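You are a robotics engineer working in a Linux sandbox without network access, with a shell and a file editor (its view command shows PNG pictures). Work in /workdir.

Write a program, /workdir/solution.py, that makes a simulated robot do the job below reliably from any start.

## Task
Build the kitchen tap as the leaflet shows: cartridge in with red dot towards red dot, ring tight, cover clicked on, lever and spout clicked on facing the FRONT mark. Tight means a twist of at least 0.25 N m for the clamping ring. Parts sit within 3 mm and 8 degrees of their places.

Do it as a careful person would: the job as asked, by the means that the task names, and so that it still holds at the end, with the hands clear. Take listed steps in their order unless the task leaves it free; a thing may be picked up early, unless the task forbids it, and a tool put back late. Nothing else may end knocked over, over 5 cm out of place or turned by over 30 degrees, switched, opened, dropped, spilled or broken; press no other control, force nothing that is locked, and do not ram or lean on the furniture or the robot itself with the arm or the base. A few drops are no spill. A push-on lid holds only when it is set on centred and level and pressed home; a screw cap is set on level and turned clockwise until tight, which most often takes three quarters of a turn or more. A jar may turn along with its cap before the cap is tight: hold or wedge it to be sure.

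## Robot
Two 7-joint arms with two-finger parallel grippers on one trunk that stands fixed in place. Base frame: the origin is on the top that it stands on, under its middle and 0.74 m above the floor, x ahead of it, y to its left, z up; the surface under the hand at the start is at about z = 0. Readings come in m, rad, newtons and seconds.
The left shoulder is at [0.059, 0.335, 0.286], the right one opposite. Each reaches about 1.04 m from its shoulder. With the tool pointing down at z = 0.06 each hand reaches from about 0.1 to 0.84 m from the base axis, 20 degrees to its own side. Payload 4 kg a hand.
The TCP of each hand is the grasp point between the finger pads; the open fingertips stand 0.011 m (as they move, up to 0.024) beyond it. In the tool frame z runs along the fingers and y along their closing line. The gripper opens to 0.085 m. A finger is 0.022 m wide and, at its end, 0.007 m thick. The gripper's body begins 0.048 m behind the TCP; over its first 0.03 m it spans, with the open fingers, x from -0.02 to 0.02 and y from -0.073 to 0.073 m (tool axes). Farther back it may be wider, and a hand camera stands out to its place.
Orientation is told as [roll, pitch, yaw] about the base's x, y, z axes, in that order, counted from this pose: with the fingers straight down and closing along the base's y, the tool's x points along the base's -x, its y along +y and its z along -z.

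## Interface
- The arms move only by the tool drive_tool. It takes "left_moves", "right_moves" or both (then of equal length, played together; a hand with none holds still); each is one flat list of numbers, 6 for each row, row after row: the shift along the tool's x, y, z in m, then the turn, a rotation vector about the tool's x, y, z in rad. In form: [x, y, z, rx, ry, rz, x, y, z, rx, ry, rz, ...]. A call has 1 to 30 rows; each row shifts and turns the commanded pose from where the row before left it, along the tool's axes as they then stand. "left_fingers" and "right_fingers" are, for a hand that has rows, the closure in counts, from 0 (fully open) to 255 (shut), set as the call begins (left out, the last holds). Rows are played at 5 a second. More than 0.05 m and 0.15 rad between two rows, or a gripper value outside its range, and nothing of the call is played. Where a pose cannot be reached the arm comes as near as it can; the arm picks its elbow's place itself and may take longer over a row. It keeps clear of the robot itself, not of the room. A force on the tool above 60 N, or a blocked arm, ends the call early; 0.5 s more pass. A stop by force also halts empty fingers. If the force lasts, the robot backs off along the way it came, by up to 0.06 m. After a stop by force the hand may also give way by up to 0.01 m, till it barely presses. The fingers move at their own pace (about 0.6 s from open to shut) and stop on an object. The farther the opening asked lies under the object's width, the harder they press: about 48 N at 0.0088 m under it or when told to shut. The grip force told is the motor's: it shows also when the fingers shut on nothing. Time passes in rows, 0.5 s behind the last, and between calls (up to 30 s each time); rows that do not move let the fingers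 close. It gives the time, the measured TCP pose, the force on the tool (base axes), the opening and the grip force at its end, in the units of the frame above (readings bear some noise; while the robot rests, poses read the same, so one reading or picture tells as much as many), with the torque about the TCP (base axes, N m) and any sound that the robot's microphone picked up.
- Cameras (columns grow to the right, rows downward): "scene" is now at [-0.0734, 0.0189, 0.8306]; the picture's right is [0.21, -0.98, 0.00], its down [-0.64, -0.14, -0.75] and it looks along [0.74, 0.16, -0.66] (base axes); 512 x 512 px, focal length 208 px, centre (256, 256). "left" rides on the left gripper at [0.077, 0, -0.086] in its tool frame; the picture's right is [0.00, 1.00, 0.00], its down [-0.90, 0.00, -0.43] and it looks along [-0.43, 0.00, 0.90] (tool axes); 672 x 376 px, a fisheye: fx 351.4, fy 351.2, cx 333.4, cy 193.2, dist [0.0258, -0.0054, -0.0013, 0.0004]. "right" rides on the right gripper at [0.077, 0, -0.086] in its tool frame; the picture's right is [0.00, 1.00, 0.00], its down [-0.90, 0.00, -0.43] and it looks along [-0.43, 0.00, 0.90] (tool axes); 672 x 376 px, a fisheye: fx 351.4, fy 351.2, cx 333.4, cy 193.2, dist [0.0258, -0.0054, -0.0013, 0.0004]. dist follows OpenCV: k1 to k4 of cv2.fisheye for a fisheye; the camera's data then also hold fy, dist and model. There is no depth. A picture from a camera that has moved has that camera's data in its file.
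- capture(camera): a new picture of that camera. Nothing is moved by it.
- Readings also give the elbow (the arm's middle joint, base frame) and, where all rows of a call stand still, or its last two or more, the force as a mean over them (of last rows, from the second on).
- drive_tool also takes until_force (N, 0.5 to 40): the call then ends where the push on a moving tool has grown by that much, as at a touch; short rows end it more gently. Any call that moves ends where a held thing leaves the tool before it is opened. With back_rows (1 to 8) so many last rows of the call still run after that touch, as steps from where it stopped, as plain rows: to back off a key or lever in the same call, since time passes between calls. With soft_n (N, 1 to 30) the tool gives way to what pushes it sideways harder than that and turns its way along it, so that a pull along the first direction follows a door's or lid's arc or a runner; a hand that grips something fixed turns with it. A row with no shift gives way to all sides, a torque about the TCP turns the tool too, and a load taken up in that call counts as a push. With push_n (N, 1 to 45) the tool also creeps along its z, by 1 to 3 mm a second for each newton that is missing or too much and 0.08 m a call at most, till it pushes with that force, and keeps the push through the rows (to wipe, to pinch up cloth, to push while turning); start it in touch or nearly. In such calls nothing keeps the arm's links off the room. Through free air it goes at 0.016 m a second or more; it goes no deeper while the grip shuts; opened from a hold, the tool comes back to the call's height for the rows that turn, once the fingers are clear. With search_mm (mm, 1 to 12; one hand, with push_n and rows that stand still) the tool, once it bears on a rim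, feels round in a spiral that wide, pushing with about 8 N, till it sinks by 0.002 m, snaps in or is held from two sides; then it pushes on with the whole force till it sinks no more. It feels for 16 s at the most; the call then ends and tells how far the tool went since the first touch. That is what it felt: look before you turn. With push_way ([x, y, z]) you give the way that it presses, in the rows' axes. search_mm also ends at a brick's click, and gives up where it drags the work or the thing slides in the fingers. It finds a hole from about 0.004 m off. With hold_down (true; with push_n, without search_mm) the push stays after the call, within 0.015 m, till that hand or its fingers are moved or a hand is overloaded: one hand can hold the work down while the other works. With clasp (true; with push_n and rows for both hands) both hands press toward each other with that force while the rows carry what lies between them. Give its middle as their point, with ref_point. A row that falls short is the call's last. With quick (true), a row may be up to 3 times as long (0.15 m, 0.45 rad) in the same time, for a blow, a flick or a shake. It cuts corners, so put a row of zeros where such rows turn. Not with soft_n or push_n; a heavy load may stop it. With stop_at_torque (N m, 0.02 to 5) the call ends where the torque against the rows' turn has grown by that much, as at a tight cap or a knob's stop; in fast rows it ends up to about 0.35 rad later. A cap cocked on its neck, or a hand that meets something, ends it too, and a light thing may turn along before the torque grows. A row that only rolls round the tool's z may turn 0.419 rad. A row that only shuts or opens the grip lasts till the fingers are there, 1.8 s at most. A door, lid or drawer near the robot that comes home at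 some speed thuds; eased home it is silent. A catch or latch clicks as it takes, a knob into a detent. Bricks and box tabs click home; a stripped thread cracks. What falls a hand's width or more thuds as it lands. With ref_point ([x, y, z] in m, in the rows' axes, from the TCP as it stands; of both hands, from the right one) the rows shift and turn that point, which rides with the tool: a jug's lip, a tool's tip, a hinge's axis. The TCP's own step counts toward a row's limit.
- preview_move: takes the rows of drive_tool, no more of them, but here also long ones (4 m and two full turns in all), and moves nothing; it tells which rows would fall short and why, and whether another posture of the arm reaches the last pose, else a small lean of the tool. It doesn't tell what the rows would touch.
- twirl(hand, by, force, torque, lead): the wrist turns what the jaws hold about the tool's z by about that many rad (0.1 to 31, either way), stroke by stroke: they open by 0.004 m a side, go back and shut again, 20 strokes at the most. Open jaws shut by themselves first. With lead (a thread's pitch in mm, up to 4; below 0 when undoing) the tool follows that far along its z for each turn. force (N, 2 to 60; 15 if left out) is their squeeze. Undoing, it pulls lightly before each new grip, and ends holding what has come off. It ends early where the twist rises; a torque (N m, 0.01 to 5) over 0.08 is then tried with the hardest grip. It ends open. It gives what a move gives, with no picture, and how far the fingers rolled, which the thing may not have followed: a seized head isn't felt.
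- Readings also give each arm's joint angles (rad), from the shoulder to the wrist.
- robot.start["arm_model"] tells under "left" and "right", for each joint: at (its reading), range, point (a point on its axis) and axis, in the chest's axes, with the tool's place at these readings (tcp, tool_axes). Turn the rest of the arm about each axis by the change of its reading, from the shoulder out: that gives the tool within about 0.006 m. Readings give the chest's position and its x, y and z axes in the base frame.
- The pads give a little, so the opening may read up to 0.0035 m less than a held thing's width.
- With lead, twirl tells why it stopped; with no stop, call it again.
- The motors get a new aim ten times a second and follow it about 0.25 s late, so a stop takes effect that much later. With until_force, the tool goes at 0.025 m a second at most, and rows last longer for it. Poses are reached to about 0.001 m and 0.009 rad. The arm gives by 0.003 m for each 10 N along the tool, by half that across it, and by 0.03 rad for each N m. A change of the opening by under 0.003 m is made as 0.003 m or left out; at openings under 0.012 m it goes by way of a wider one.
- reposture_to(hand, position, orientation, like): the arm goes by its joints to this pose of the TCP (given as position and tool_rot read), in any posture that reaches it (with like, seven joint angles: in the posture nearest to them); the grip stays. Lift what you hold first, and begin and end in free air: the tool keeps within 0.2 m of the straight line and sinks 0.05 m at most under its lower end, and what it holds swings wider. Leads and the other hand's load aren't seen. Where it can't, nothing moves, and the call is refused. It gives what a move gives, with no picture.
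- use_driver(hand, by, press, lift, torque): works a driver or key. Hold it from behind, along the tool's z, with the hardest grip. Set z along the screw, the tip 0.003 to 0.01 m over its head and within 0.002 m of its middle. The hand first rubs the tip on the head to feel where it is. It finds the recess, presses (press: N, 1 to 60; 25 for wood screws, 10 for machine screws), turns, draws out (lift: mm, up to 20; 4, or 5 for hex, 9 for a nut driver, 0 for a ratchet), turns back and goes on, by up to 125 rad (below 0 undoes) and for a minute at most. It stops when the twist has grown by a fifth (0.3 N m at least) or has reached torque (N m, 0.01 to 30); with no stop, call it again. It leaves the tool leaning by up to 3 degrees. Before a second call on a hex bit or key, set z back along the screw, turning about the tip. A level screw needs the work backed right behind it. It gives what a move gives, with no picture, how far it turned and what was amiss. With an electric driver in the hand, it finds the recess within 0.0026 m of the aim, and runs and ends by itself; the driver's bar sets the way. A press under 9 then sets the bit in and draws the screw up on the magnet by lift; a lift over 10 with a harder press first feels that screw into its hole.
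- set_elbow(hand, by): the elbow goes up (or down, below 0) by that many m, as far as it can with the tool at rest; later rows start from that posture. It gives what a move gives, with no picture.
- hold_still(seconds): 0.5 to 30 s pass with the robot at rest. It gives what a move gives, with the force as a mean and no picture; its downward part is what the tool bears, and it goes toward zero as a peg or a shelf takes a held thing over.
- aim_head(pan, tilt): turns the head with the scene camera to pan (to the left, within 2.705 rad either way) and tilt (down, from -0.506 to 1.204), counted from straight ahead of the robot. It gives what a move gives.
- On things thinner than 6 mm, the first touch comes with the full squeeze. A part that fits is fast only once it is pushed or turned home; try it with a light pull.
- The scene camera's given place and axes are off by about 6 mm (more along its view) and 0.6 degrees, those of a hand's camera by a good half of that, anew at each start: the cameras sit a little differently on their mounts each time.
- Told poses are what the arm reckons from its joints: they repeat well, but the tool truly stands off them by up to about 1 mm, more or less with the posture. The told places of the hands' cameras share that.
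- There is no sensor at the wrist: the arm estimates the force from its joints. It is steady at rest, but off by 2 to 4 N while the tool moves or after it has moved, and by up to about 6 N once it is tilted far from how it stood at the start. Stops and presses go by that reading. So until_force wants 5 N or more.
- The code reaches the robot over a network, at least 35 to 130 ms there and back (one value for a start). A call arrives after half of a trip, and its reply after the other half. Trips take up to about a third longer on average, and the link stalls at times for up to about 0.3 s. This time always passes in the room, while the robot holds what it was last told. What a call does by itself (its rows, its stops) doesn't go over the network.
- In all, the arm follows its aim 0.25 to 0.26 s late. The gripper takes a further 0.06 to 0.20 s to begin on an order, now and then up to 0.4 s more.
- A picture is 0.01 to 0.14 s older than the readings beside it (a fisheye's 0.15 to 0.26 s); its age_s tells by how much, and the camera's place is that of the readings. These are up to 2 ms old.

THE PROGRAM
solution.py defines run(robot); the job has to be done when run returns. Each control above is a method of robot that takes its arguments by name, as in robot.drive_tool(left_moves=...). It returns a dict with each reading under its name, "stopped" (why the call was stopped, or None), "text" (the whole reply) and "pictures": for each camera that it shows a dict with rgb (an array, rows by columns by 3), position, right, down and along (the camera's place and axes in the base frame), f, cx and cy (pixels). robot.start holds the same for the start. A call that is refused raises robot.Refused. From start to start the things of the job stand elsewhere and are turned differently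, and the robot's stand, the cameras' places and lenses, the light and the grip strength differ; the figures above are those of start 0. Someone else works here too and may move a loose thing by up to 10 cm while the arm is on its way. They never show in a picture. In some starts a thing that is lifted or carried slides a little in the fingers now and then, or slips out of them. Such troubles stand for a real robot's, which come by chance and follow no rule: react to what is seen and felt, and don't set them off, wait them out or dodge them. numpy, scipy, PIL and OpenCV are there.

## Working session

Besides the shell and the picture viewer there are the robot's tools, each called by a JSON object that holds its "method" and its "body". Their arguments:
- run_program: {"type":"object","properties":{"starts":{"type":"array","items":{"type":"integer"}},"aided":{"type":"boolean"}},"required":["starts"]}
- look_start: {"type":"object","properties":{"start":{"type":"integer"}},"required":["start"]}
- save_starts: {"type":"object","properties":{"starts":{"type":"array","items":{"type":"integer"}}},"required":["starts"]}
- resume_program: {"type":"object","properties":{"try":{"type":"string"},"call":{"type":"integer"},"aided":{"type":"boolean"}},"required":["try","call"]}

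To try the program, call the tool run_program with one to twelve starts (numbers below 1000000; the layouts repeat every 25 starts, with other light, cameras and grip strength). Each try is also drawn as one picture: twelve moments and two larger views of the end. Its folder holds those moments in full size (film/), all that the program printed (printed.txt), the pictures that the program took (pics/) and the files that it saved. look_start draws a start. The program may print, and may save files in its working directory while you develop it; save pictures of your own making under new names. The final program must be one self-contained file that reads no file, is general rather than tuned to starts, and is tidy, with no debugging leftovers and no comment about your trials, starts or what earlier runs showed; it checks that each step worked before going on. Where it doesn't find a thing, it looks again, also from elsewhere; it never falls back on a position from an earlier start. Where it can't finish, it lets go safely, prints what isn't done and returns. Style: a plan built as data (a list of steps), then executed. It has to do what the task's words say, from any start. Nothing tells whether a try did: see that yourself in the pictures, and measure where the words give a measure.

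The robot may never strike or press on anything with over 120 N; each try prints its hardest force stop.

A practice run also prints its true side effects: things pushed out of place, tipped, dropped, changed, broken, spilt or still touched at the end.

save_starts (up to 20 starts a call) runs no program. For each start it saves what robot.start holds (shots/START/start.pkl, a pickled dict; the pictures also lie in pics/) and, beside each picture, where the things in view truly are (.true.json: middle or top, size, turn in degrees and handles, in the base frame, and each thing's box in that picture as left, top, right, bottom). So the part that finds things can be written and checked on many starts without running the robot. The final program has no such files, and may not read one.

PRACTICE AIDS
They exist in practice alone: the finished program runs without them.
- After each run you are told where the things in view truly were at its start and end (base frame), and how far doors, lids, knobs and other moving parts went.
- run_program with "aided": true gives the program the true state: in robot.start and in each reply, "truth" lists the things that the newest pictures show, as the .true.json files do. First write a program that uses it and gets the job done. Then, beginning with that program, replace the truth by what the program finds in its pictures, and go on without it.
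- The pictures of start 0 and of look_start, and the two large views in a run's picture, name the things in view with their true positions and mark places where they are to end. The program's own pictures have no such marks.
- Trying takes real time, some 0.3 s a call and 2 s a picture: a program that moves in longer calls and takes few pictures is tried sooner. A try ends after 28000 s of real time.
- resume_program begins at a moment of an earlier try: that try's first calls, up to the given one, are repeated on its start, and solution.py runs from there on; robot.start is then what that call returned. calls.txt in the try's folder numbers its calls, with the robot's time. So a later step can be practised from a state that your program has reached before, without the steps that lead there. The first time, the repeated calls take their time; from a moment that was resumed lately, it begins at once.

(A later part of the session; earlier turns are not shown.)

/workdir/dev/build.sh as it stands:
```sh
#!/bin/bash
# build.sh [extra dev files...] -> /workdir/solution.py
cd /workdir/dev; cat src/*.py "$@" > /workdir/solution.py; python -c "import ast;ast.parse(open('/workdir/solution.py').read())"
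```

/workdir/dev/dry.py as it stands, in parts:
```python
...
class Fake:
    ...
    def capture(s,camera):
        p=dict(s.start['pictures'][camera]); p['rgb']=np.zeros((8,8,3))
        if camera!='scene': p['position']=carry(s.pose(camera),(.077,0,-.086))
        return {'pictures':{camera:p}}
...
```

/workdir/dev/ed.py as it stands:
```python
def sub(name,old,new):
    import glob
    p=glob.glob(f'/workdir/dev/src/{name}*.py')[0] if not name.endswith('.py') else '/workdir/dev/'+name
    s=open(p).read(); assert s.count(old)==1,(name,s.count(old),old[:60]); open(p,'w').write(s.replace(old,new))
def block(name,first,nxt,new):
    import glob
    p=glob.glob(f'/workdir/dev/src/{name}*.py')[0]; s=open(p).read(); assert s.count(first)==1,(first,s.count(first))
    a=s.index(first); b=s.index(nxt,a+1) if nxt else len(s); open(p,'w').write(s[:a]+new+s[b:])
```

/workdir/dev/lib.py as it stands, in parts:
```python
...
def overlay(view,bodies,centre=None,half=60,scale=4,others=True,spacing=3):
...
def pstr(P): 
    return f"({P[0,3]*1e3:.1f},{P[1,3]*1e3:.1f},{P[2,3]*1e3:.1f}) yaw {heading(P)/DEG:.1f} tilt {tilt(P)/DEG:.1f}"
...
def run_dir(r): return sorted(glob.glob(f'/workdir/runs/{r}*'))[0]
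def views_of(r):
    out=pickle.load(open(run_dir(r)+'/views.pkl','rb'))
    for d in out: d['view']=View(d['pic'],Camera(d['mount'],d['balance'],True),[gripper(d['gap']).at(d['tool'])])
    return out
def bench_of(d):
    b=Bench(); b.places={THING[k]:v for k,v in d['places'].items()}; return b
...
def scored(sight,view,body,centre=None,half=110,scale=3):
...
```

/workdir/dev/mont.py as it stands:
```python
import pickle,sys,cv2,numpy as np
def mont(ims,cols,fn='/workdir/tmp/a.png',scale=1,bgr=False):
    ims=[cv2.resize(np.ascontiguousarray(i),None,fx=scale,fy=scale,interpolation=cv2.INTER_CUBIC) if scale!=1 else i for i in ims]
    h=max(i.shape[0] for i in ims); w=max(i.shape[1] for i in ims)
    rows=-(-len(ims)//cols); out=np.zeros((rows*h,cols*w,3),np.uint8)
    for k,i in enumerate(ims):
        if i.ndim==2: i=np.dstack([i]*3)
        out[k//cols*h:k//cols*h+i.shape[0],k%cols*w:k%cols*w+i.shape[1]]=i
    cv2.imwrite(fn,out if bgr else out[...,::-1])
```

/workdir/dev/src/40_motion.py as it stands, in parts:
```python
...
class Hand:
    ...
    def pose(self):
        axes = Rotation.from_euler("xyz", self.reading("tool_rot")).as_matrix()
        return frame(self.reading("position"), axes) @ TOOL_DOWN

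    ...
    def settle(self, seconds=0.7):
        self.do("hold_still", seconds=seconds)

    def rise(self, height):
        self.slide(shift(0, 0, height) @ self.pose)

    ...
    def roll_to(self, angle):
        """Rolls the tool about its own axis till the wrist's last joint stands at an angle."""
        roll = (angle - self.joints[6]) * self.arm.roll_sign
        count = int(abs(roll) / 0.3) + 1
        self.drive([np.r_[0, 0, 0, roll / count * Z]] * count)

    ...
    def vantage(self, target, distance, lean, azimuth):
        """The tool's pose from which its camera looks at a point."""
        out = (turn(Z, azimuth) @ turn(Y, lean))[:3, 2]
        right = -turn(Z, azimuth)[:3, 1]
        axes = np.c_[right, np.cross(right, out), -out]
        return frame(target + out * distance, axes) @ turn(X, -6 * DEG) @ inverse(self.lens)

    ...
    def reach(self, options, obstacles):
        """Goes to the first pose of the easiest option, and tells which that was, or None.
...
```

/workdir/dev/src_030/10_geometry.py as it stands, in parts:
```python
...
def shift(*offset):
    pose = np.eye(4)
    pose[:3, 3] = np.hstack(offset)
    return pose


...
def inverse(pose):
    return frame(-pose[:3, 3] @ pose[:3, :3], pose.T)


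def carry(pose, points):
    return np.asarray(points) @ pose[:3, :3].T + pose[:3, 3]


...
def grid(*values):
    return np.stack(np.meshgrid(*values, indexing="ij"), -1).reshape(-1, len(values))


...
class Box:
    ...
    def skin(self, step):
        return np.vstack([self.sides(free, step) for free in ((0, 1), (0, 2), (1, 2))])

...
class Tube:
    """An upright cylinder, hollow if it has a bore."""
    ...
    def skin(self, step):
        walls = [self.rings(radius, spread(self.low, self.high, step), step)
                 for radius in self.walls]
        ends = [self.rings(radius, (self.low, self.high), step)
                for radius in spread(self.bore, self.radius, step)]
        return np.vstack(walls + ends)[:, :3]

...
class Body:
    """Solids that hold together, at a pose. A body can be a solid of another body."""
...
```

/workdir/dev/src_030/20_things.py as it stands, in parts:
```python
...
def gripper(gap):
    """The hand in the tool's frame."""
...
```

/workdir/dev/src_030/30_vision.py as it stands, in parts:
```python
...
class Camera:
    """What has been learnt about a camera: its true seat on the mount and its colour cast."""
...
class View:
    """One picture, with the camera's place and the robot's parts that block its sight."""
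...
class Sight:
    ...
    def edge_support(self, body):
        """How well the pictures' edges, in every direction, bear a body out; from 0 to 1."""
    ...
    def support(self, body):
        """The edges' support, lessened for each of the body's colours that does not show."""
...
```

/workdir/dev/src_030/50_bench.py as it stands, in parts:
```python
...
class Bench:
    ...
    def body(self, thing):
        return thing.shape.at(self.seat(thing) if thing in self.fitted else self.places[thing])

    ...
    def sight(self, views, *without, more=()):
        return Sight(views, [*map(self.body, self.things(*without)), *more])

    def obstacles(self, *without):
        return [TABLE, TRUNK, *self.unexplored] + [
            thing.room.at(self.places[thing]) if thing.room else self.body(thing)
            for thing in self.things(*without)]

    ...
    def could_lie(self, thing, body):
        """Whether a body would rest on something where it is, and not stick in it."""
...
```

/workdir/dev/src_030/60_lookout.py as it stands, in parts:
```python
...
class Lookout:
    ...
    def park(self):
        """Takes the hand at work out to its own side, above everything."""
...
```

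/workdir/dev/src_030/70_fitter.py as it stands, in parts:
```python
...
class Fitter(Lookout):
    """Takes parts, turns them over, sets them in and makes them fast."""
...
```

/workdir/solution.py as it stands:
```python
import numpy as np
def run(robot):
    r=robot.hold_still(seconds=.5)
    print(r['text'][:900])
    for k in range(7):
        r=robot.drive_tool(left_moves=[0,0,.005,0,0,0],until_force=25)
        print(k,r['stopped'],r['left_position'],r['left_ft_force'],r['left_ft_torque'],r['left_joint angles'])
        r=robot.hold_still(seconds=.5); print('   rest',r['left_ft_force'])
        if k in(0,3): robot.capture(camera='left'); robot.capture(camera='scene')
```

View /workdir/tmp/a.png

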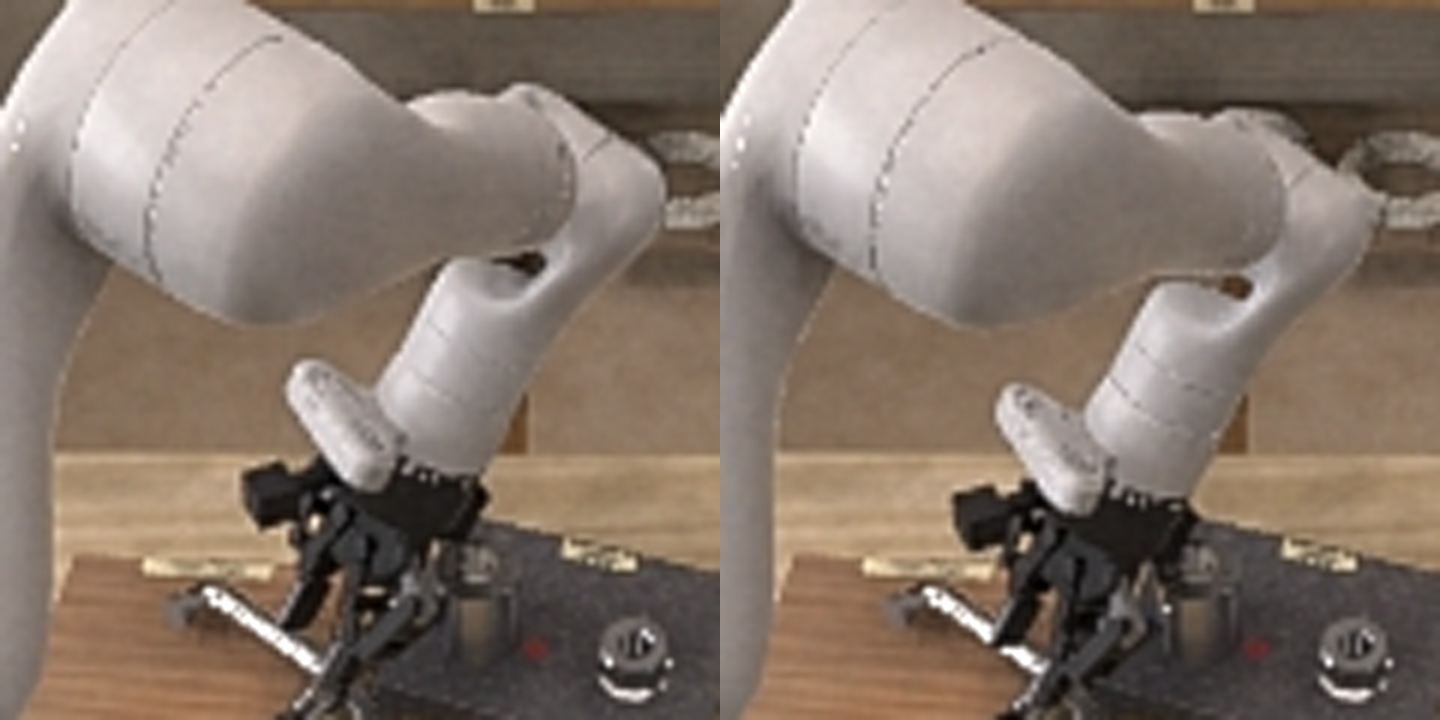

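```bash
cd /workdir/dev; cat > /tmp/t.py <<'EOF'
exec(open('/workdir/dev/lib.py').read())
ims=[]
for r in ('031_start202','031_start204','031_start209','031_start210','031_start213'):
    V=views_of(r)
    for i,d in enumerate(V):
        if i and V[i-1]['load'] and d['side']!=V[i-1]['side'] and len(ims)<4:
            w=V[i-1]; v=d['view']; print(r,d['call'],carry(inverse(w['tool']),v.eye)*1e3)
            ims.append(overlay(v,[WRIST.at(w['tool']),gripper(w['gap']).at(w['tool'])],None,scale=1.2,others=False)); break
mont(ims,2)
EOF
python /tmp/t.py
```

```text
031_start202 96 [   0.21 -208.86  -96.54]
031_start204 97 [ -1.19 210.28 -87.97]
031_start209 94 [ 272.81 -125.37 -156.8 ]
031_start210 97 [  -0.18 -216.54  -96.43]
```

View /workdir/tmp/a.png

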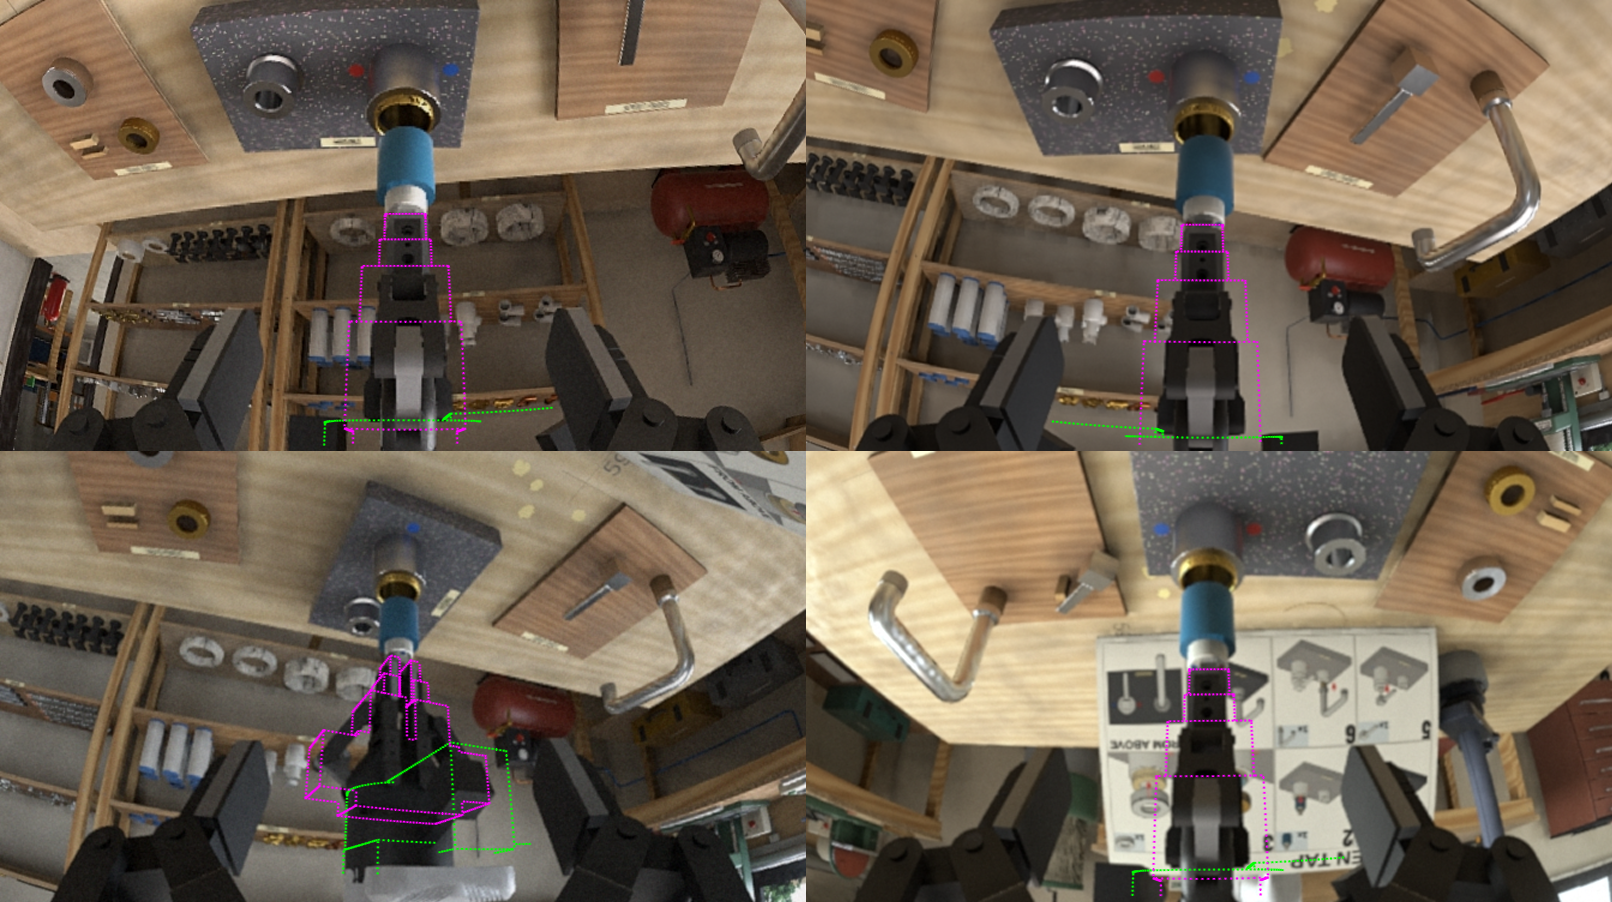

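```bash
cd /workdir/dev; cat > wristshot.py <<'EOF'

import pickle
def run(robot):
    f=Fitter(robot); L,R=f.hands; out=[]
    f.bench.unexplored=[UNSEEN]
    for h in f.hands: h.rise(.42-h.pose[2,3])
    f.hand=R; f.park(); f.hand=L
    L.reach([(0,[shift(.5,.22,.36)@TOOL_DOWN])],f.obstacles())
    f.hand=R; target=np.array([.5,.22,.36+.15])
    print(R.reach([(0,[R.vantage(target,.3,90*DEG,a*DEG)]) for a in(-90,-110,-130)],f.obstacles()))
    for a in np.arange(-2.75,2.8,np.pi/4):
        L.roll_to(a); L.settle(); 
        out.append((robot.capture(camera='right')['pictures']['right'],L.pose))
    pickle.dump(out,open('w.pkl','wb'))
EOF
./build.sh wristshot.py
```

```text
(no output)
```

{"method": "run_program", "body": {"starts": [25], "aided": true}}

```text
start 25: the program ran to its end; ended at 45 s after 30 calls; force stops 0; side effects: none; picture: runs/036_start25/film.png
truly, at the start (base frame, m): tap slab middle [0.54, 0.008, 0.047], turned 6.0 degrees; tap cartridge middle [0.568, -0.271, 0.052], turned 80.0 degrees; clamping ring middle [0.586, -0.174, 0.016], turned -144.0 degrees; tap cover middle [0.477, -0.212, 0.018], turned 80.0 degrees; tap lever middle [0.496, 0.161, 0.011], turned 26.0 degrees; tap spout middle [0.505, 0.335, 0.08], turned 90.0 degrees; tap leaflet middle [0.249, -0.058, 0.133], turned 88.0 degrees; spout parts board middle [0.51, 0.29, 0.018], turned 90.0 degrees; valve parts board middle [0.521, -0.22, 0.009], turned 80.0 degrees
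truly, at the end (base frame, m): tap slab middle [0.54, 0.008, 0.047], turned 6.0 degrees; tap cartridge middle [0.568, -0.271, 0.052], turned 80.0 degrees; clamping ring middle [0.586, -0.174, 0.016], turned -144.0 degrees; tap cover middle [0.477, -0.212, 0.018], turned 80.0 degrees; tap lever middle [0.496, 0.161, 0.011], turned 26.0 degrees; tap spout middle [0.505, 0.335, 0.08], turned 90.0 degrees; spout parts board middle [0.51, 0.29, 0.018], turned 90.0 degrees
0
```

```bash
cd /workdir/dev; cat > /tmp/t.py <<'EOF'
exec(open('/workdir/dev/lib.py').read())
ims=[]
for pic,P in pickle.load(open(run_dir('036')+'/w.pkl','rb')):
    v=View(pic,Camera(),()); print(carry(inverse(P),v.eye)*1e3)
    ims.append(overlay(v,[WRIST.at(P),gripper(.085).at(P)],carry(P,(0,0,-.13)),half=180,scale=1.4,others=False))
mont(ims,4)
EOF
python /tmp/t.py
```

```text
[-276.14 -119.41 -149.59]
[-267.41 -138.02 -149.64]
[-286.96   87.85 -151.17]
[ -80.66  289.6  -150.26]
[ 207.29  217.98 -150.2 ]
[ 295.96  -60.76 -148.72]
[ 127.9  -272.89 -148.34]
[-139.22 -265.97 -150.29]
```

View /workdir/tmp/a.png

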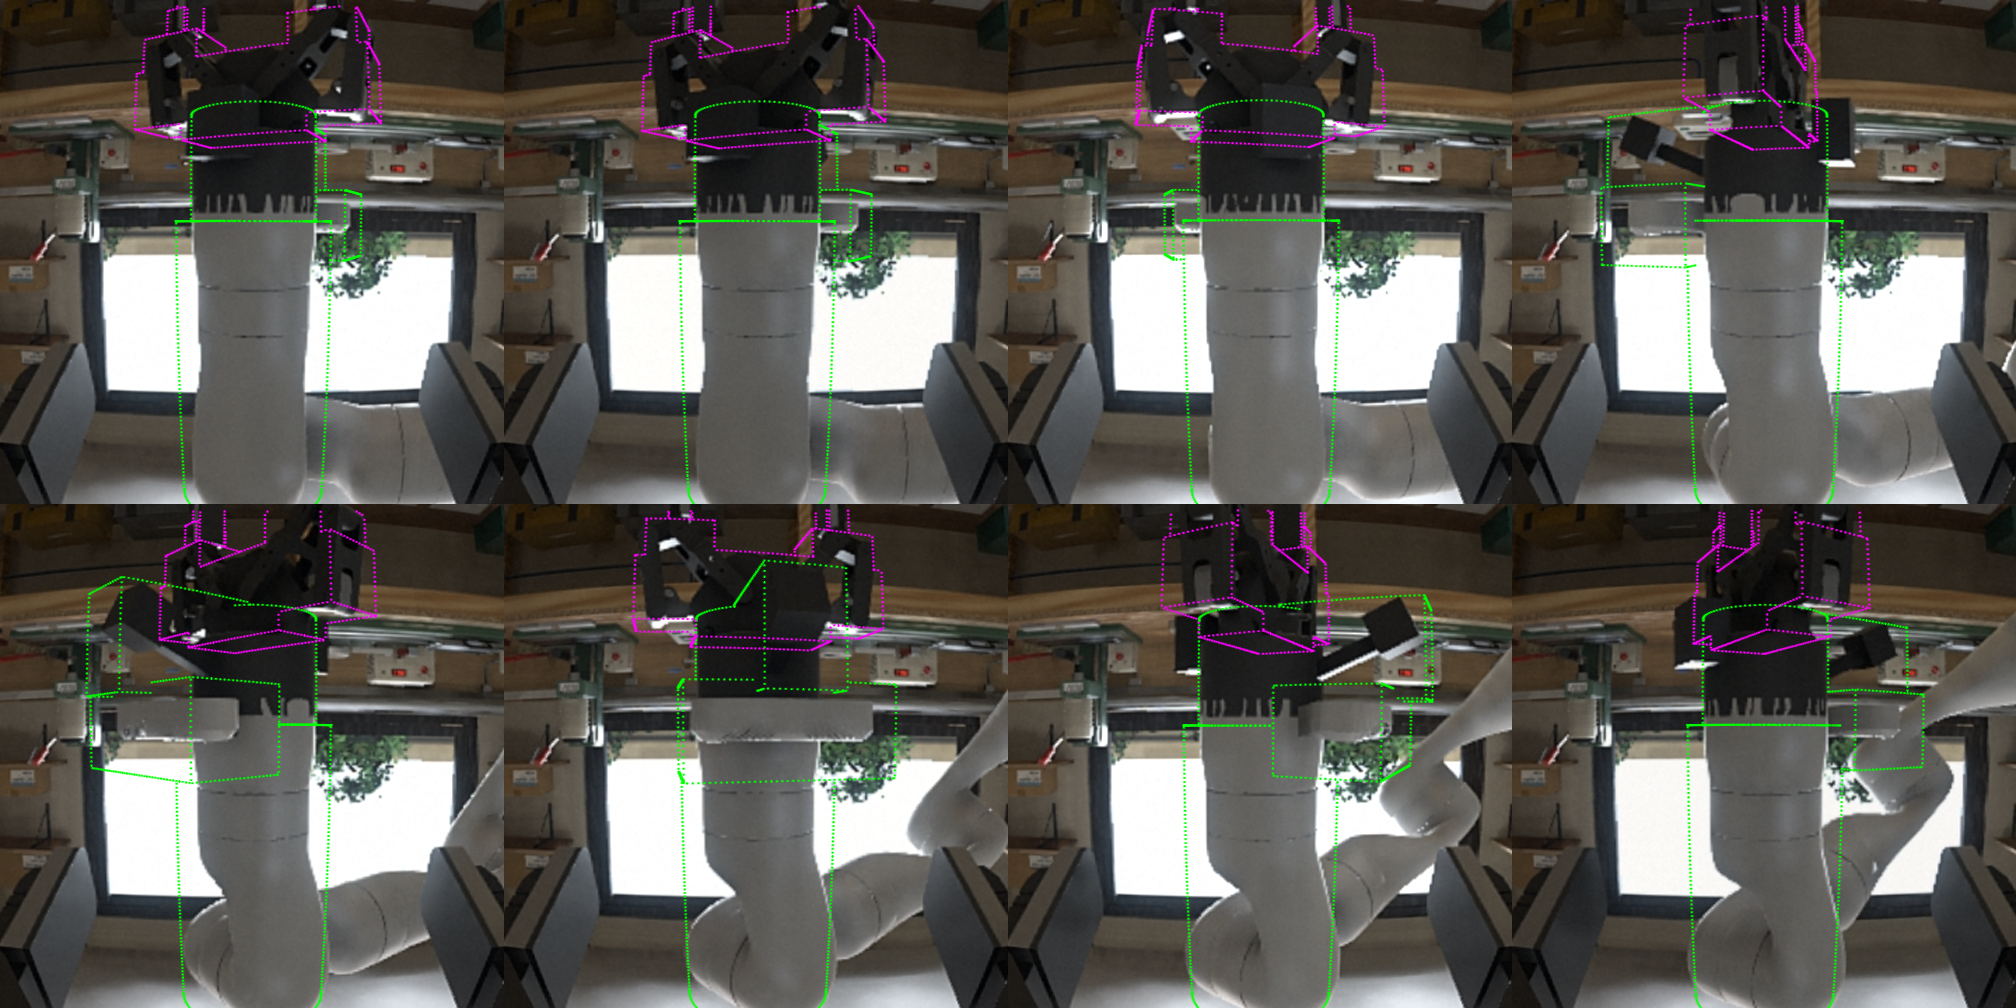

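```bash
cd /workdir/dev; python - <<'EOF'
exec(open('/workdir/dev/ed.py').read())
block('20','WRIST = Body(',None,'''WRIST = Body(
    Tube(38, (-235, -85)),
    Tube(48, (-330, -235)),
    Box((20, 101), (-18, 18), (-135, -81)),
    Box((30, 74), (-48, 48), (-163, -135)),
    Box((-52, -30), (-19, 19), (-119, -79)))
''')
EOF
python /tmp/t.py >/dev/null; for s in 100 101 105 111 114; do echo == $s; tail -22 ../runs/030_start$s/printed.txt | cut -c1-150 | uniq; done
```

```text
== 100
[954s c348]
Done: clamping ring tight
[1262s c518] let fall cover
Setback: the cover slipped out of the fingers
[1263s c519]
[1302s c535] turn over cover (571.3,-120.9,24.2) y-21.6 t163.3
Setback: there is no place to set the cover down
[1348s c562]
[1390s c587] turn over cover (571.1,-121.2,24.1) y-19.8 t163.2
Setback: the cover slipped out of the fingers
[1422s c607]
Done: cover clicked on
[1740s c759] let fall lever
Setback: the lever slipped out of the fingers
[1741s c760]
[1787s c776] turn over lever (386.3,97.6,22.9) y55.5 t179.1
Setback: the lever is nowhere to be seen
[2780s c1024]
Setback: the lever is nowhere to be seen
NOT done: lever clicked on, facing FRONT
NOT done: spout clicked in, facing FRONT
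[3671s c1216] cpu 1433s
== 101
[237s c91] let fall cartridge
Setback: the cartridge slipped out of the fingers
[238s c92]
[280s c108] turn over cartridge (370.4,-309.9,16.8) y133.3 t90.0
Done: cartridge in, red dot towards red dot
[503s c235] let fall clamping ring
Setback: the clamping ring slipped out of the fingers
[505s c236]
Setback: the clamping ring is no longer where it was
[549s c256]
Done: clamping ring tight
[880s c435] let fall cover
Setback: the cover slipped out of the fingers
[881s c436]
Setback: the cover is nowhere to be seen
[1531s c654]
Setback: the cover is nowhere to be seen
NOT done: cover clicked on
NOT done: lever clicked on, facing FRONT
NOT done: spout clicked in, facing FRONT
[2199s c868] cpu 456s
== 105
Setback: the hand finds no way to the cartridge
[354s c137]
[366s c144] turn over cartridge (159.6,-368.5,16.4) y-36.6 t89.5
Setback: the hand finds no way to the cartridge
[375s c146]
[387s c153] turn over cartridge (159.2,-368.8,15.7) y8.4 t88.3
Setback: the hand finds no way to the cartridge
[396s c155]
[407s c162] turn over cartridge (159.6,-368.2,16.2) y-36.9 t89.4
Setback: the hand finds no way to the cartridge
[417s c164]
[429s c171] turn over cartridge (159.6,-368.4,16.3) y-37.6 t89.3
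Setback: the hand finds no way to the cartridge
[438s c173]
[449s c180] turn over cartridge (159.6,-368.4,16.4) y-35.0 t89.6
Setback: the hand finds no way to the cartridge
NOT done: cartridge in, red dot towards red dot
NOT done: clamping ring tight
NOT done: cover clicked on
NOT done: lever clicked on, facing FRONT
NOT done: spout clicked in, facing FRONT
[460s c185] cpu 140s
== 111
Setback: the cartridge lies where it can't be taken
[347s c126]
[371s c132] turn over cartridge (490.4,-140.1,16.9) y-35.8 t89.5
Setback: the cartridge lies where it can't be taken
[371s c132]
[393s c138] turn over cartridge (490.5,-140.0,17.0) y54.2 t89.6
Setback: the cartridge lies where it can't be taken
[393s c138]
[416s c144] turn over cartridge (490.4,-140.1,17.1) y54.9 t89.8
Setback: the cartridge lies where it can't be taken
[416s c144]
[438s c150] turn over cartridge (490.2,-140.4,16.7) y54.1 t89.7
Setback: the cartridge lies where it can't be taken
[438s c150]
[463s c156] turn over cartridge (490.2,-140.1,16.9) y54.4 t89.7
Setback: the cartridge lies where it can't be taken
NOT done: cartridge in, red dot towards red dot
NOT done: clamping ring tight
NOT done: cover clicked on
NOT done: lever clicked on, facing FRONT
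NOT done: spout clicked in, facing FRONT
[476s c159] cpu 156s
== 114
Setback: the lever lies where it can't be taken
[1387s c647]
[1417s c655] turn over lever (649.6,265.0,31.7) y83.2 t179.1
Setback: the lever lies where it can't be taken
[1417s c655]
[1446s c663] turn over lever (649.6,265.1,31.8) y1.4 t179.0
Setback: the lever lies where it can't be taken
[1446s c663]
[1476s c671] turn over lever (649.7,265.1,31.4) y15.6 t178.8
Setback: the lever lies where it can't be taken
[1476s c671]
[1506s c679] turn over lever (649.7,264.8,31.4) y61.8 t179.2
Setback: the lever lies where it can't be taken
[1506s c679]
[1535s c687] turn over lever (649.5,265.0,31.7) y39.5 t179.3
Setback: the lever lies where it can't be taken
[1535s c687]
[1564s c695] turn over lever (649.7,265.0,31.7) y84.3 t179.2
Setback: the lever lies where it can't be taken
NOT done: lever clicked on, facing FRONT
NOT done: spout clicked in, facing FRONT
[1579s c698] cpu 277s
```

View /workdir/tmp/a.png

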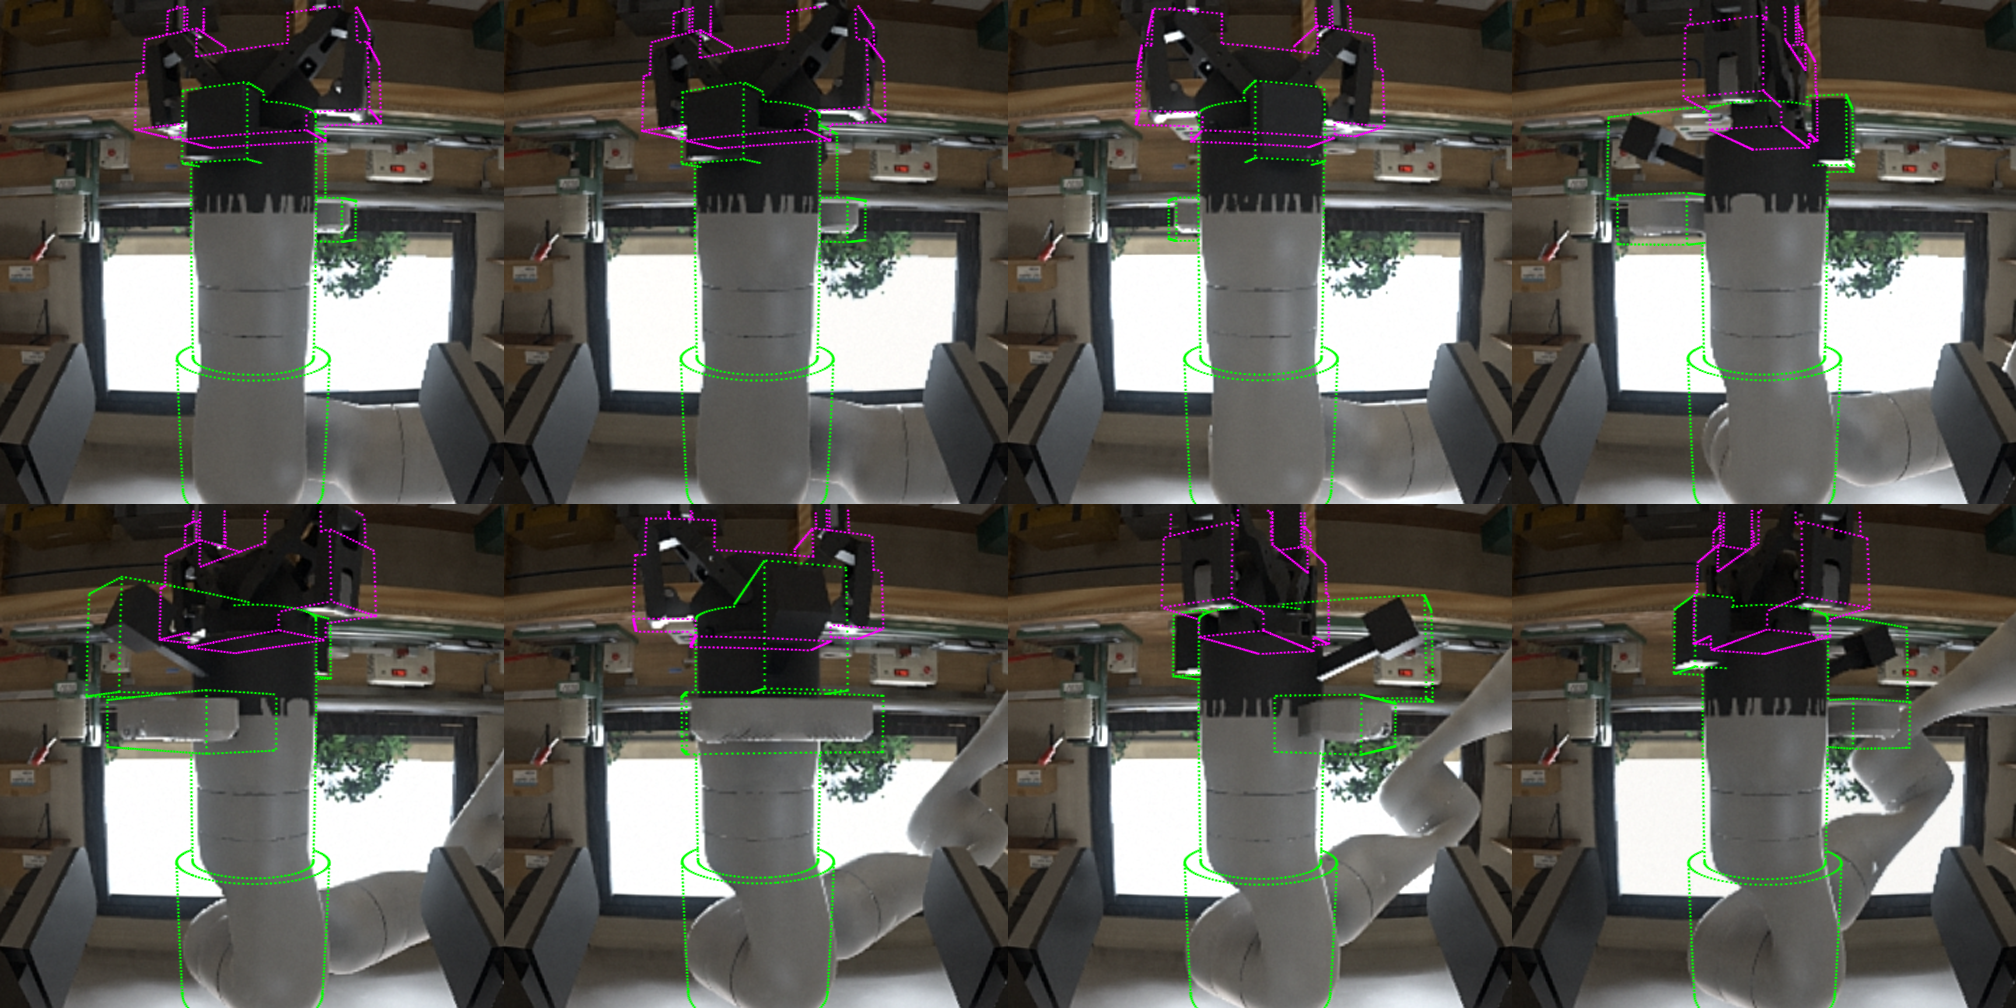

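```bash
cd /workdir/dev; sed -n '/1787s/,/2100s/p' ../runs/030_start100/log.txt | cut -c1-220 | head -30; cat > /tmp/t.py <<'EOF'
exec(open('/workdir/dev/lib.py').read())
V=[d for d in views_of('030_start100') if 776<d['call']<850]
ims=[]
for d in V[:9]:
    print(d['call'],d['by'],d['truth'].get('tap lever'))
    b=lever.shape.at(d['tool']@d['load'][1]) if d['load'] else lever.shape.at(d['places']['lever']) if 'lever' in d['places'] else None
    ims.append(overlay(d['view'],[b] if b else [],None,scale=1))
mont(ims,3)
EOF
python /tmp/t.py | cut -c1-250
```

```text
[1787s c776] cand lever 5.8s 0.53 (386.3,97.6,22.9) y55.5 t179.1
[1787s c776]   examine lever True middle [410. 114.   8.] true ([0.418, 0.12, 0.012], -55.0, 180)
[1815s c792] took lever left gap 26.0 lean 44 hover-fit [-0.0 -0.3 -0.4 -0.3 0.5 -0.1] 1 holds
[1863s c804] hold [7.7 -0.5 -6.2 0.2 -0.2 0.7] support 0.16
[1875s c813]   ! drive_tool stopped in row 11 (left hand): the force on the tool changed by as much as was asked; the commanded pose now l []
[1898s c822] cand lever 5.9s 0.18 (359.9,-76.7,18.1) y5.0 t94.1 0.17 (361.0,-228.7,7.0) y-167.8 t30.0
[1898s c822]   examine lever False middle  true ([0.442, -0.162, 0.061], 135.0, 90)
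[1924s c831] cand lever False 9.8s
[1924s c831] cand lever True 32.9s
[1982s c842] cand lever False 11.7s 0.25 (545.3,91.9,17.0) y93.7 t5.9 0.20 (535.8,75.2,48.1) y101.5 t92.9
[2010s c850] cand lever 8.3s 0.20 (543.4,94.9,20.1) y92.0 t12.2
[2010s c850]   examine lever False middle  true ([0.442, -0.162, 0.061], 135.0, 90)
[2039s c860] cand lever 7.9s 0.20 (472.8,54.2,36.8) y97.3 t5.0
[2039s c860]   examine lever False middle  true ([0.442, -0.162, 0.061], 135.0, 90)
[2039s c860] cand lever True 31.9s 0.20 (551.6,92.1,52.0) y121.0 t107.2 0.20 (515.3,84.0,41.0) y64.1 t116.8
[2091s c870] cand lever 8.0s
[2091s c870]   examine lever False middle  true ([0.442, -0.162, 0.061], 135.0, 90)
[2117s c878] cand lever 7.9s 0.21 (474.0,79.4,49.5) y95.3 t85.2
[2117s c878]   examine lever False middle  true ([0.442, -0.162, 0.061], 135.0, 90)
[2145s c887] cand lever False 10.6s
[2145s c887] cand lever True 34.3s 0.25 (339.0,120.6,45.0) y32.2 t107.4 0.18 (459.6,29.8,38.6) y-15.3 t63.7
[2189s c894] cand lever 4.9s
[2189s c894]   examine lever False middle  true ([0.442, -0.162, 0.061], 135.0, 90)
[2209s c900] cand lever 5.9s
[2209s c900]   examine lever False middle  true ([0.442, -0.162, 0.061], 135.0, 90)
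[2246s c910] cand lever False 10.6s 0.25 (354.0,-249.4,-0.7) y178.4 t36.7 0.19 (532.2,-42.2,47.1) y86.3 t102.0
[2268s c916] cand lever 5.1s
[2268s c916]   examine lever False middle  true ([0.442, -0.162, 0.061], 135.0, 90)
[2287s c922] cand lever 8.5s 0.20 (620.2,18.5,46.7) y12.1 t85.5 0.17 (619.7,-21.5,52.5) y-77.8 t104.3
[2287s c922]   examine lever False middle  true ([0.442, -0.162, 0.061], 135.0, 90)
780 g/take {'name': 'tap lever', 'centre': [0.418, 0.12, 0.012], 'size': [0.026, 0.103, 0.023], 'yaw': -55.0, 'tilt': 180, 'foot_top_z': [0.0, 0.023]}
792 g/take {'name': 'tap lever', 'centre': [0.418, 0.12, 0.012], 'size': [0.026, 0.103, 0.023], 'yaw': -55.0, 'tilt': 180, 'foot_top_z': [0.0, 0.023]}
804 turn_over/set_down {'name': 'tap lever', 'centre': [0.436, -0.17, 0.118], 'size': [0.026, 0.103, 0.023], 'yaw': 134.0, 'tilt': 100, 'foot_top_z': [0.065, 0.171]}
819 views/view_from {'name': 'tap lever', 'centre': [0.442, -0.162, 0.061], 'size': [0.026, 0.103, 0.023], 'yaw': 135.0, 'tilt': 90, 'foot_top_z': [0.009, 0.112]}
822 views/view_from {'name': 'tap lever', 'centre': [0.442, -0.162, 0.061], 'size': [0.026, 0.103, 0.023], 'yaw': 135.0, 'tilt': 90, 'foot_top_z': [0.009, 0.112]}
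825 views/view_from {'name': 'tap lever', 'centre': [0.442, -0.162, 0.061], 'size': [0.026, 0.103, 0.023], 'yaw': 135.0, 'tilt': 90, 'foot_top_z': [0.009, 0.112]}
828 views/view_from {'name': 'tap lever', 'centre': [0.442, -0.162, 0.061], 'size': [0.026, 0.103, 0.023], 'yaw': 135.0, 'tilt': 90, 'foot_top_z': [0.009, 0.112]}
831 views/view_from {'name': 'tap lever', 'centre': [0.442, -0.162, 0.061], 'size': [0.026, 0.103, 0.023], 'yaw': 135.0, 'tilt': 90, 'foot_top_z': [0.009, 0.112]}
836 views/view_from {'name': 'tap lever', 'centre': [0.442, -0.162, 0.061], 'size': [0.026, 0.103, 0.023], 'yaw': 135.0, 'tilt': 90, 'foot_top_z': [0.009, 0.112]}
```

View /workdir/tmp/a.png

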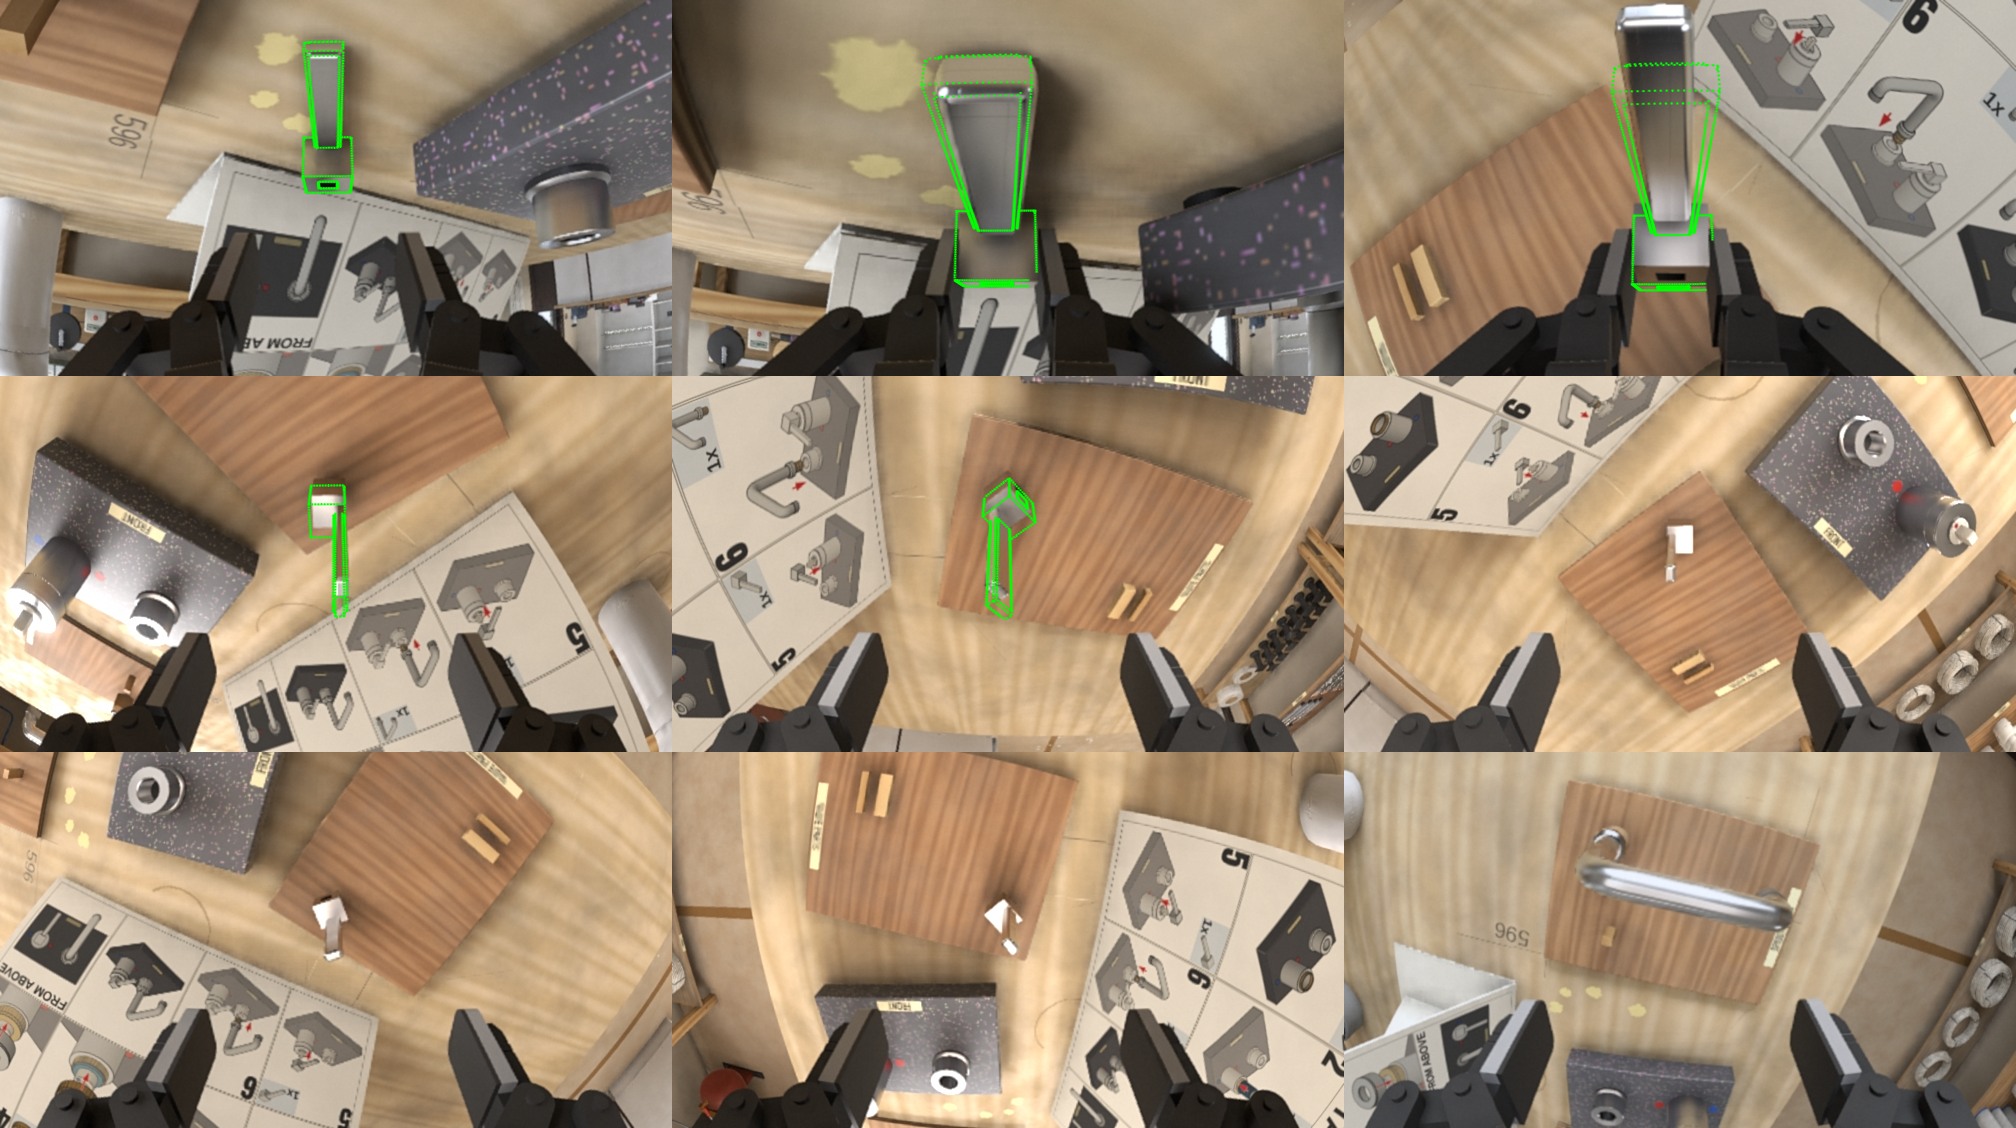

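```bash
cd /workdir/dev; cat > /tmp/t.py <<'EOF'
exec(open('/workdir/dev/lib.py').read())
V={d['call']:d for d in views_of('030_start100')}
d=V[822]; b=bench_of(d); print(pstr(b.places[lever]),b.body(lever).middle*1e3, b.body(lever).skin(.004)[:,2].min())
views=[V[819]['view'],V[822]['view']]; s=b.sight(views,lever)
f=s.fit(b.body(lever),LOOSE_GIVE); print(pstr(f.pose),s.support(f),s.edge_support(f),b.could_lie(lever,f),f.skin(.004)[:,2].min())
g=b.body(lever); g=g.at(shift(0,0,.009-g.skin(.004)[:,2].min())@g.pose)
f2=s.fit(g,LOOSE_GIVE); print(pstr(f2.pose),s.support(f2),s.edge_support(f2),b.could_lie(lever,f2))
best=max((s.fit(g.at(shift(x,y,0)@g.pose),LOOSE_GIVE) for x,y in grid((-.006,0,.006),(-.006,0,.006))),key=s.edge_support); print(pstr(best.pose),s.support(best),s.edge_support(best))
wide=[V[c]['view'] for c in (825,828,831)]; s2=b.sight(wide,lever); print('wide',s2.support(best),s2.edge_support(best))
mont([scored(s,v,x,half=100,scale=2.4) for x in (f,best) for v in views]+[scored(s2,v,best,half=60,scale=4) for v in wide],4)
EOF
python /tmp/t.py
```

```text
(450.9,-153.8,35.1) yaw 134.9 tilt 89.5 [ 440.01 -164.3    64.52] 0.021978814059437267
(450.1,-153.8,34.8) yaw 133.6 tilt 89.6 0.21582584277956815 0.25411556816315317 False 0.021632099853830716
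(449.6,-153.7,21.5) yaw 134.3 tilt 89.5 0.3854304098922673 0.5129854902620383 True
(449.6,-153.7,21.5) yaw 134.3 tilt 89.5 0.3854304098922673 0.5129854902620383
wide 0.38257208295299594 0.39651709783038885
```

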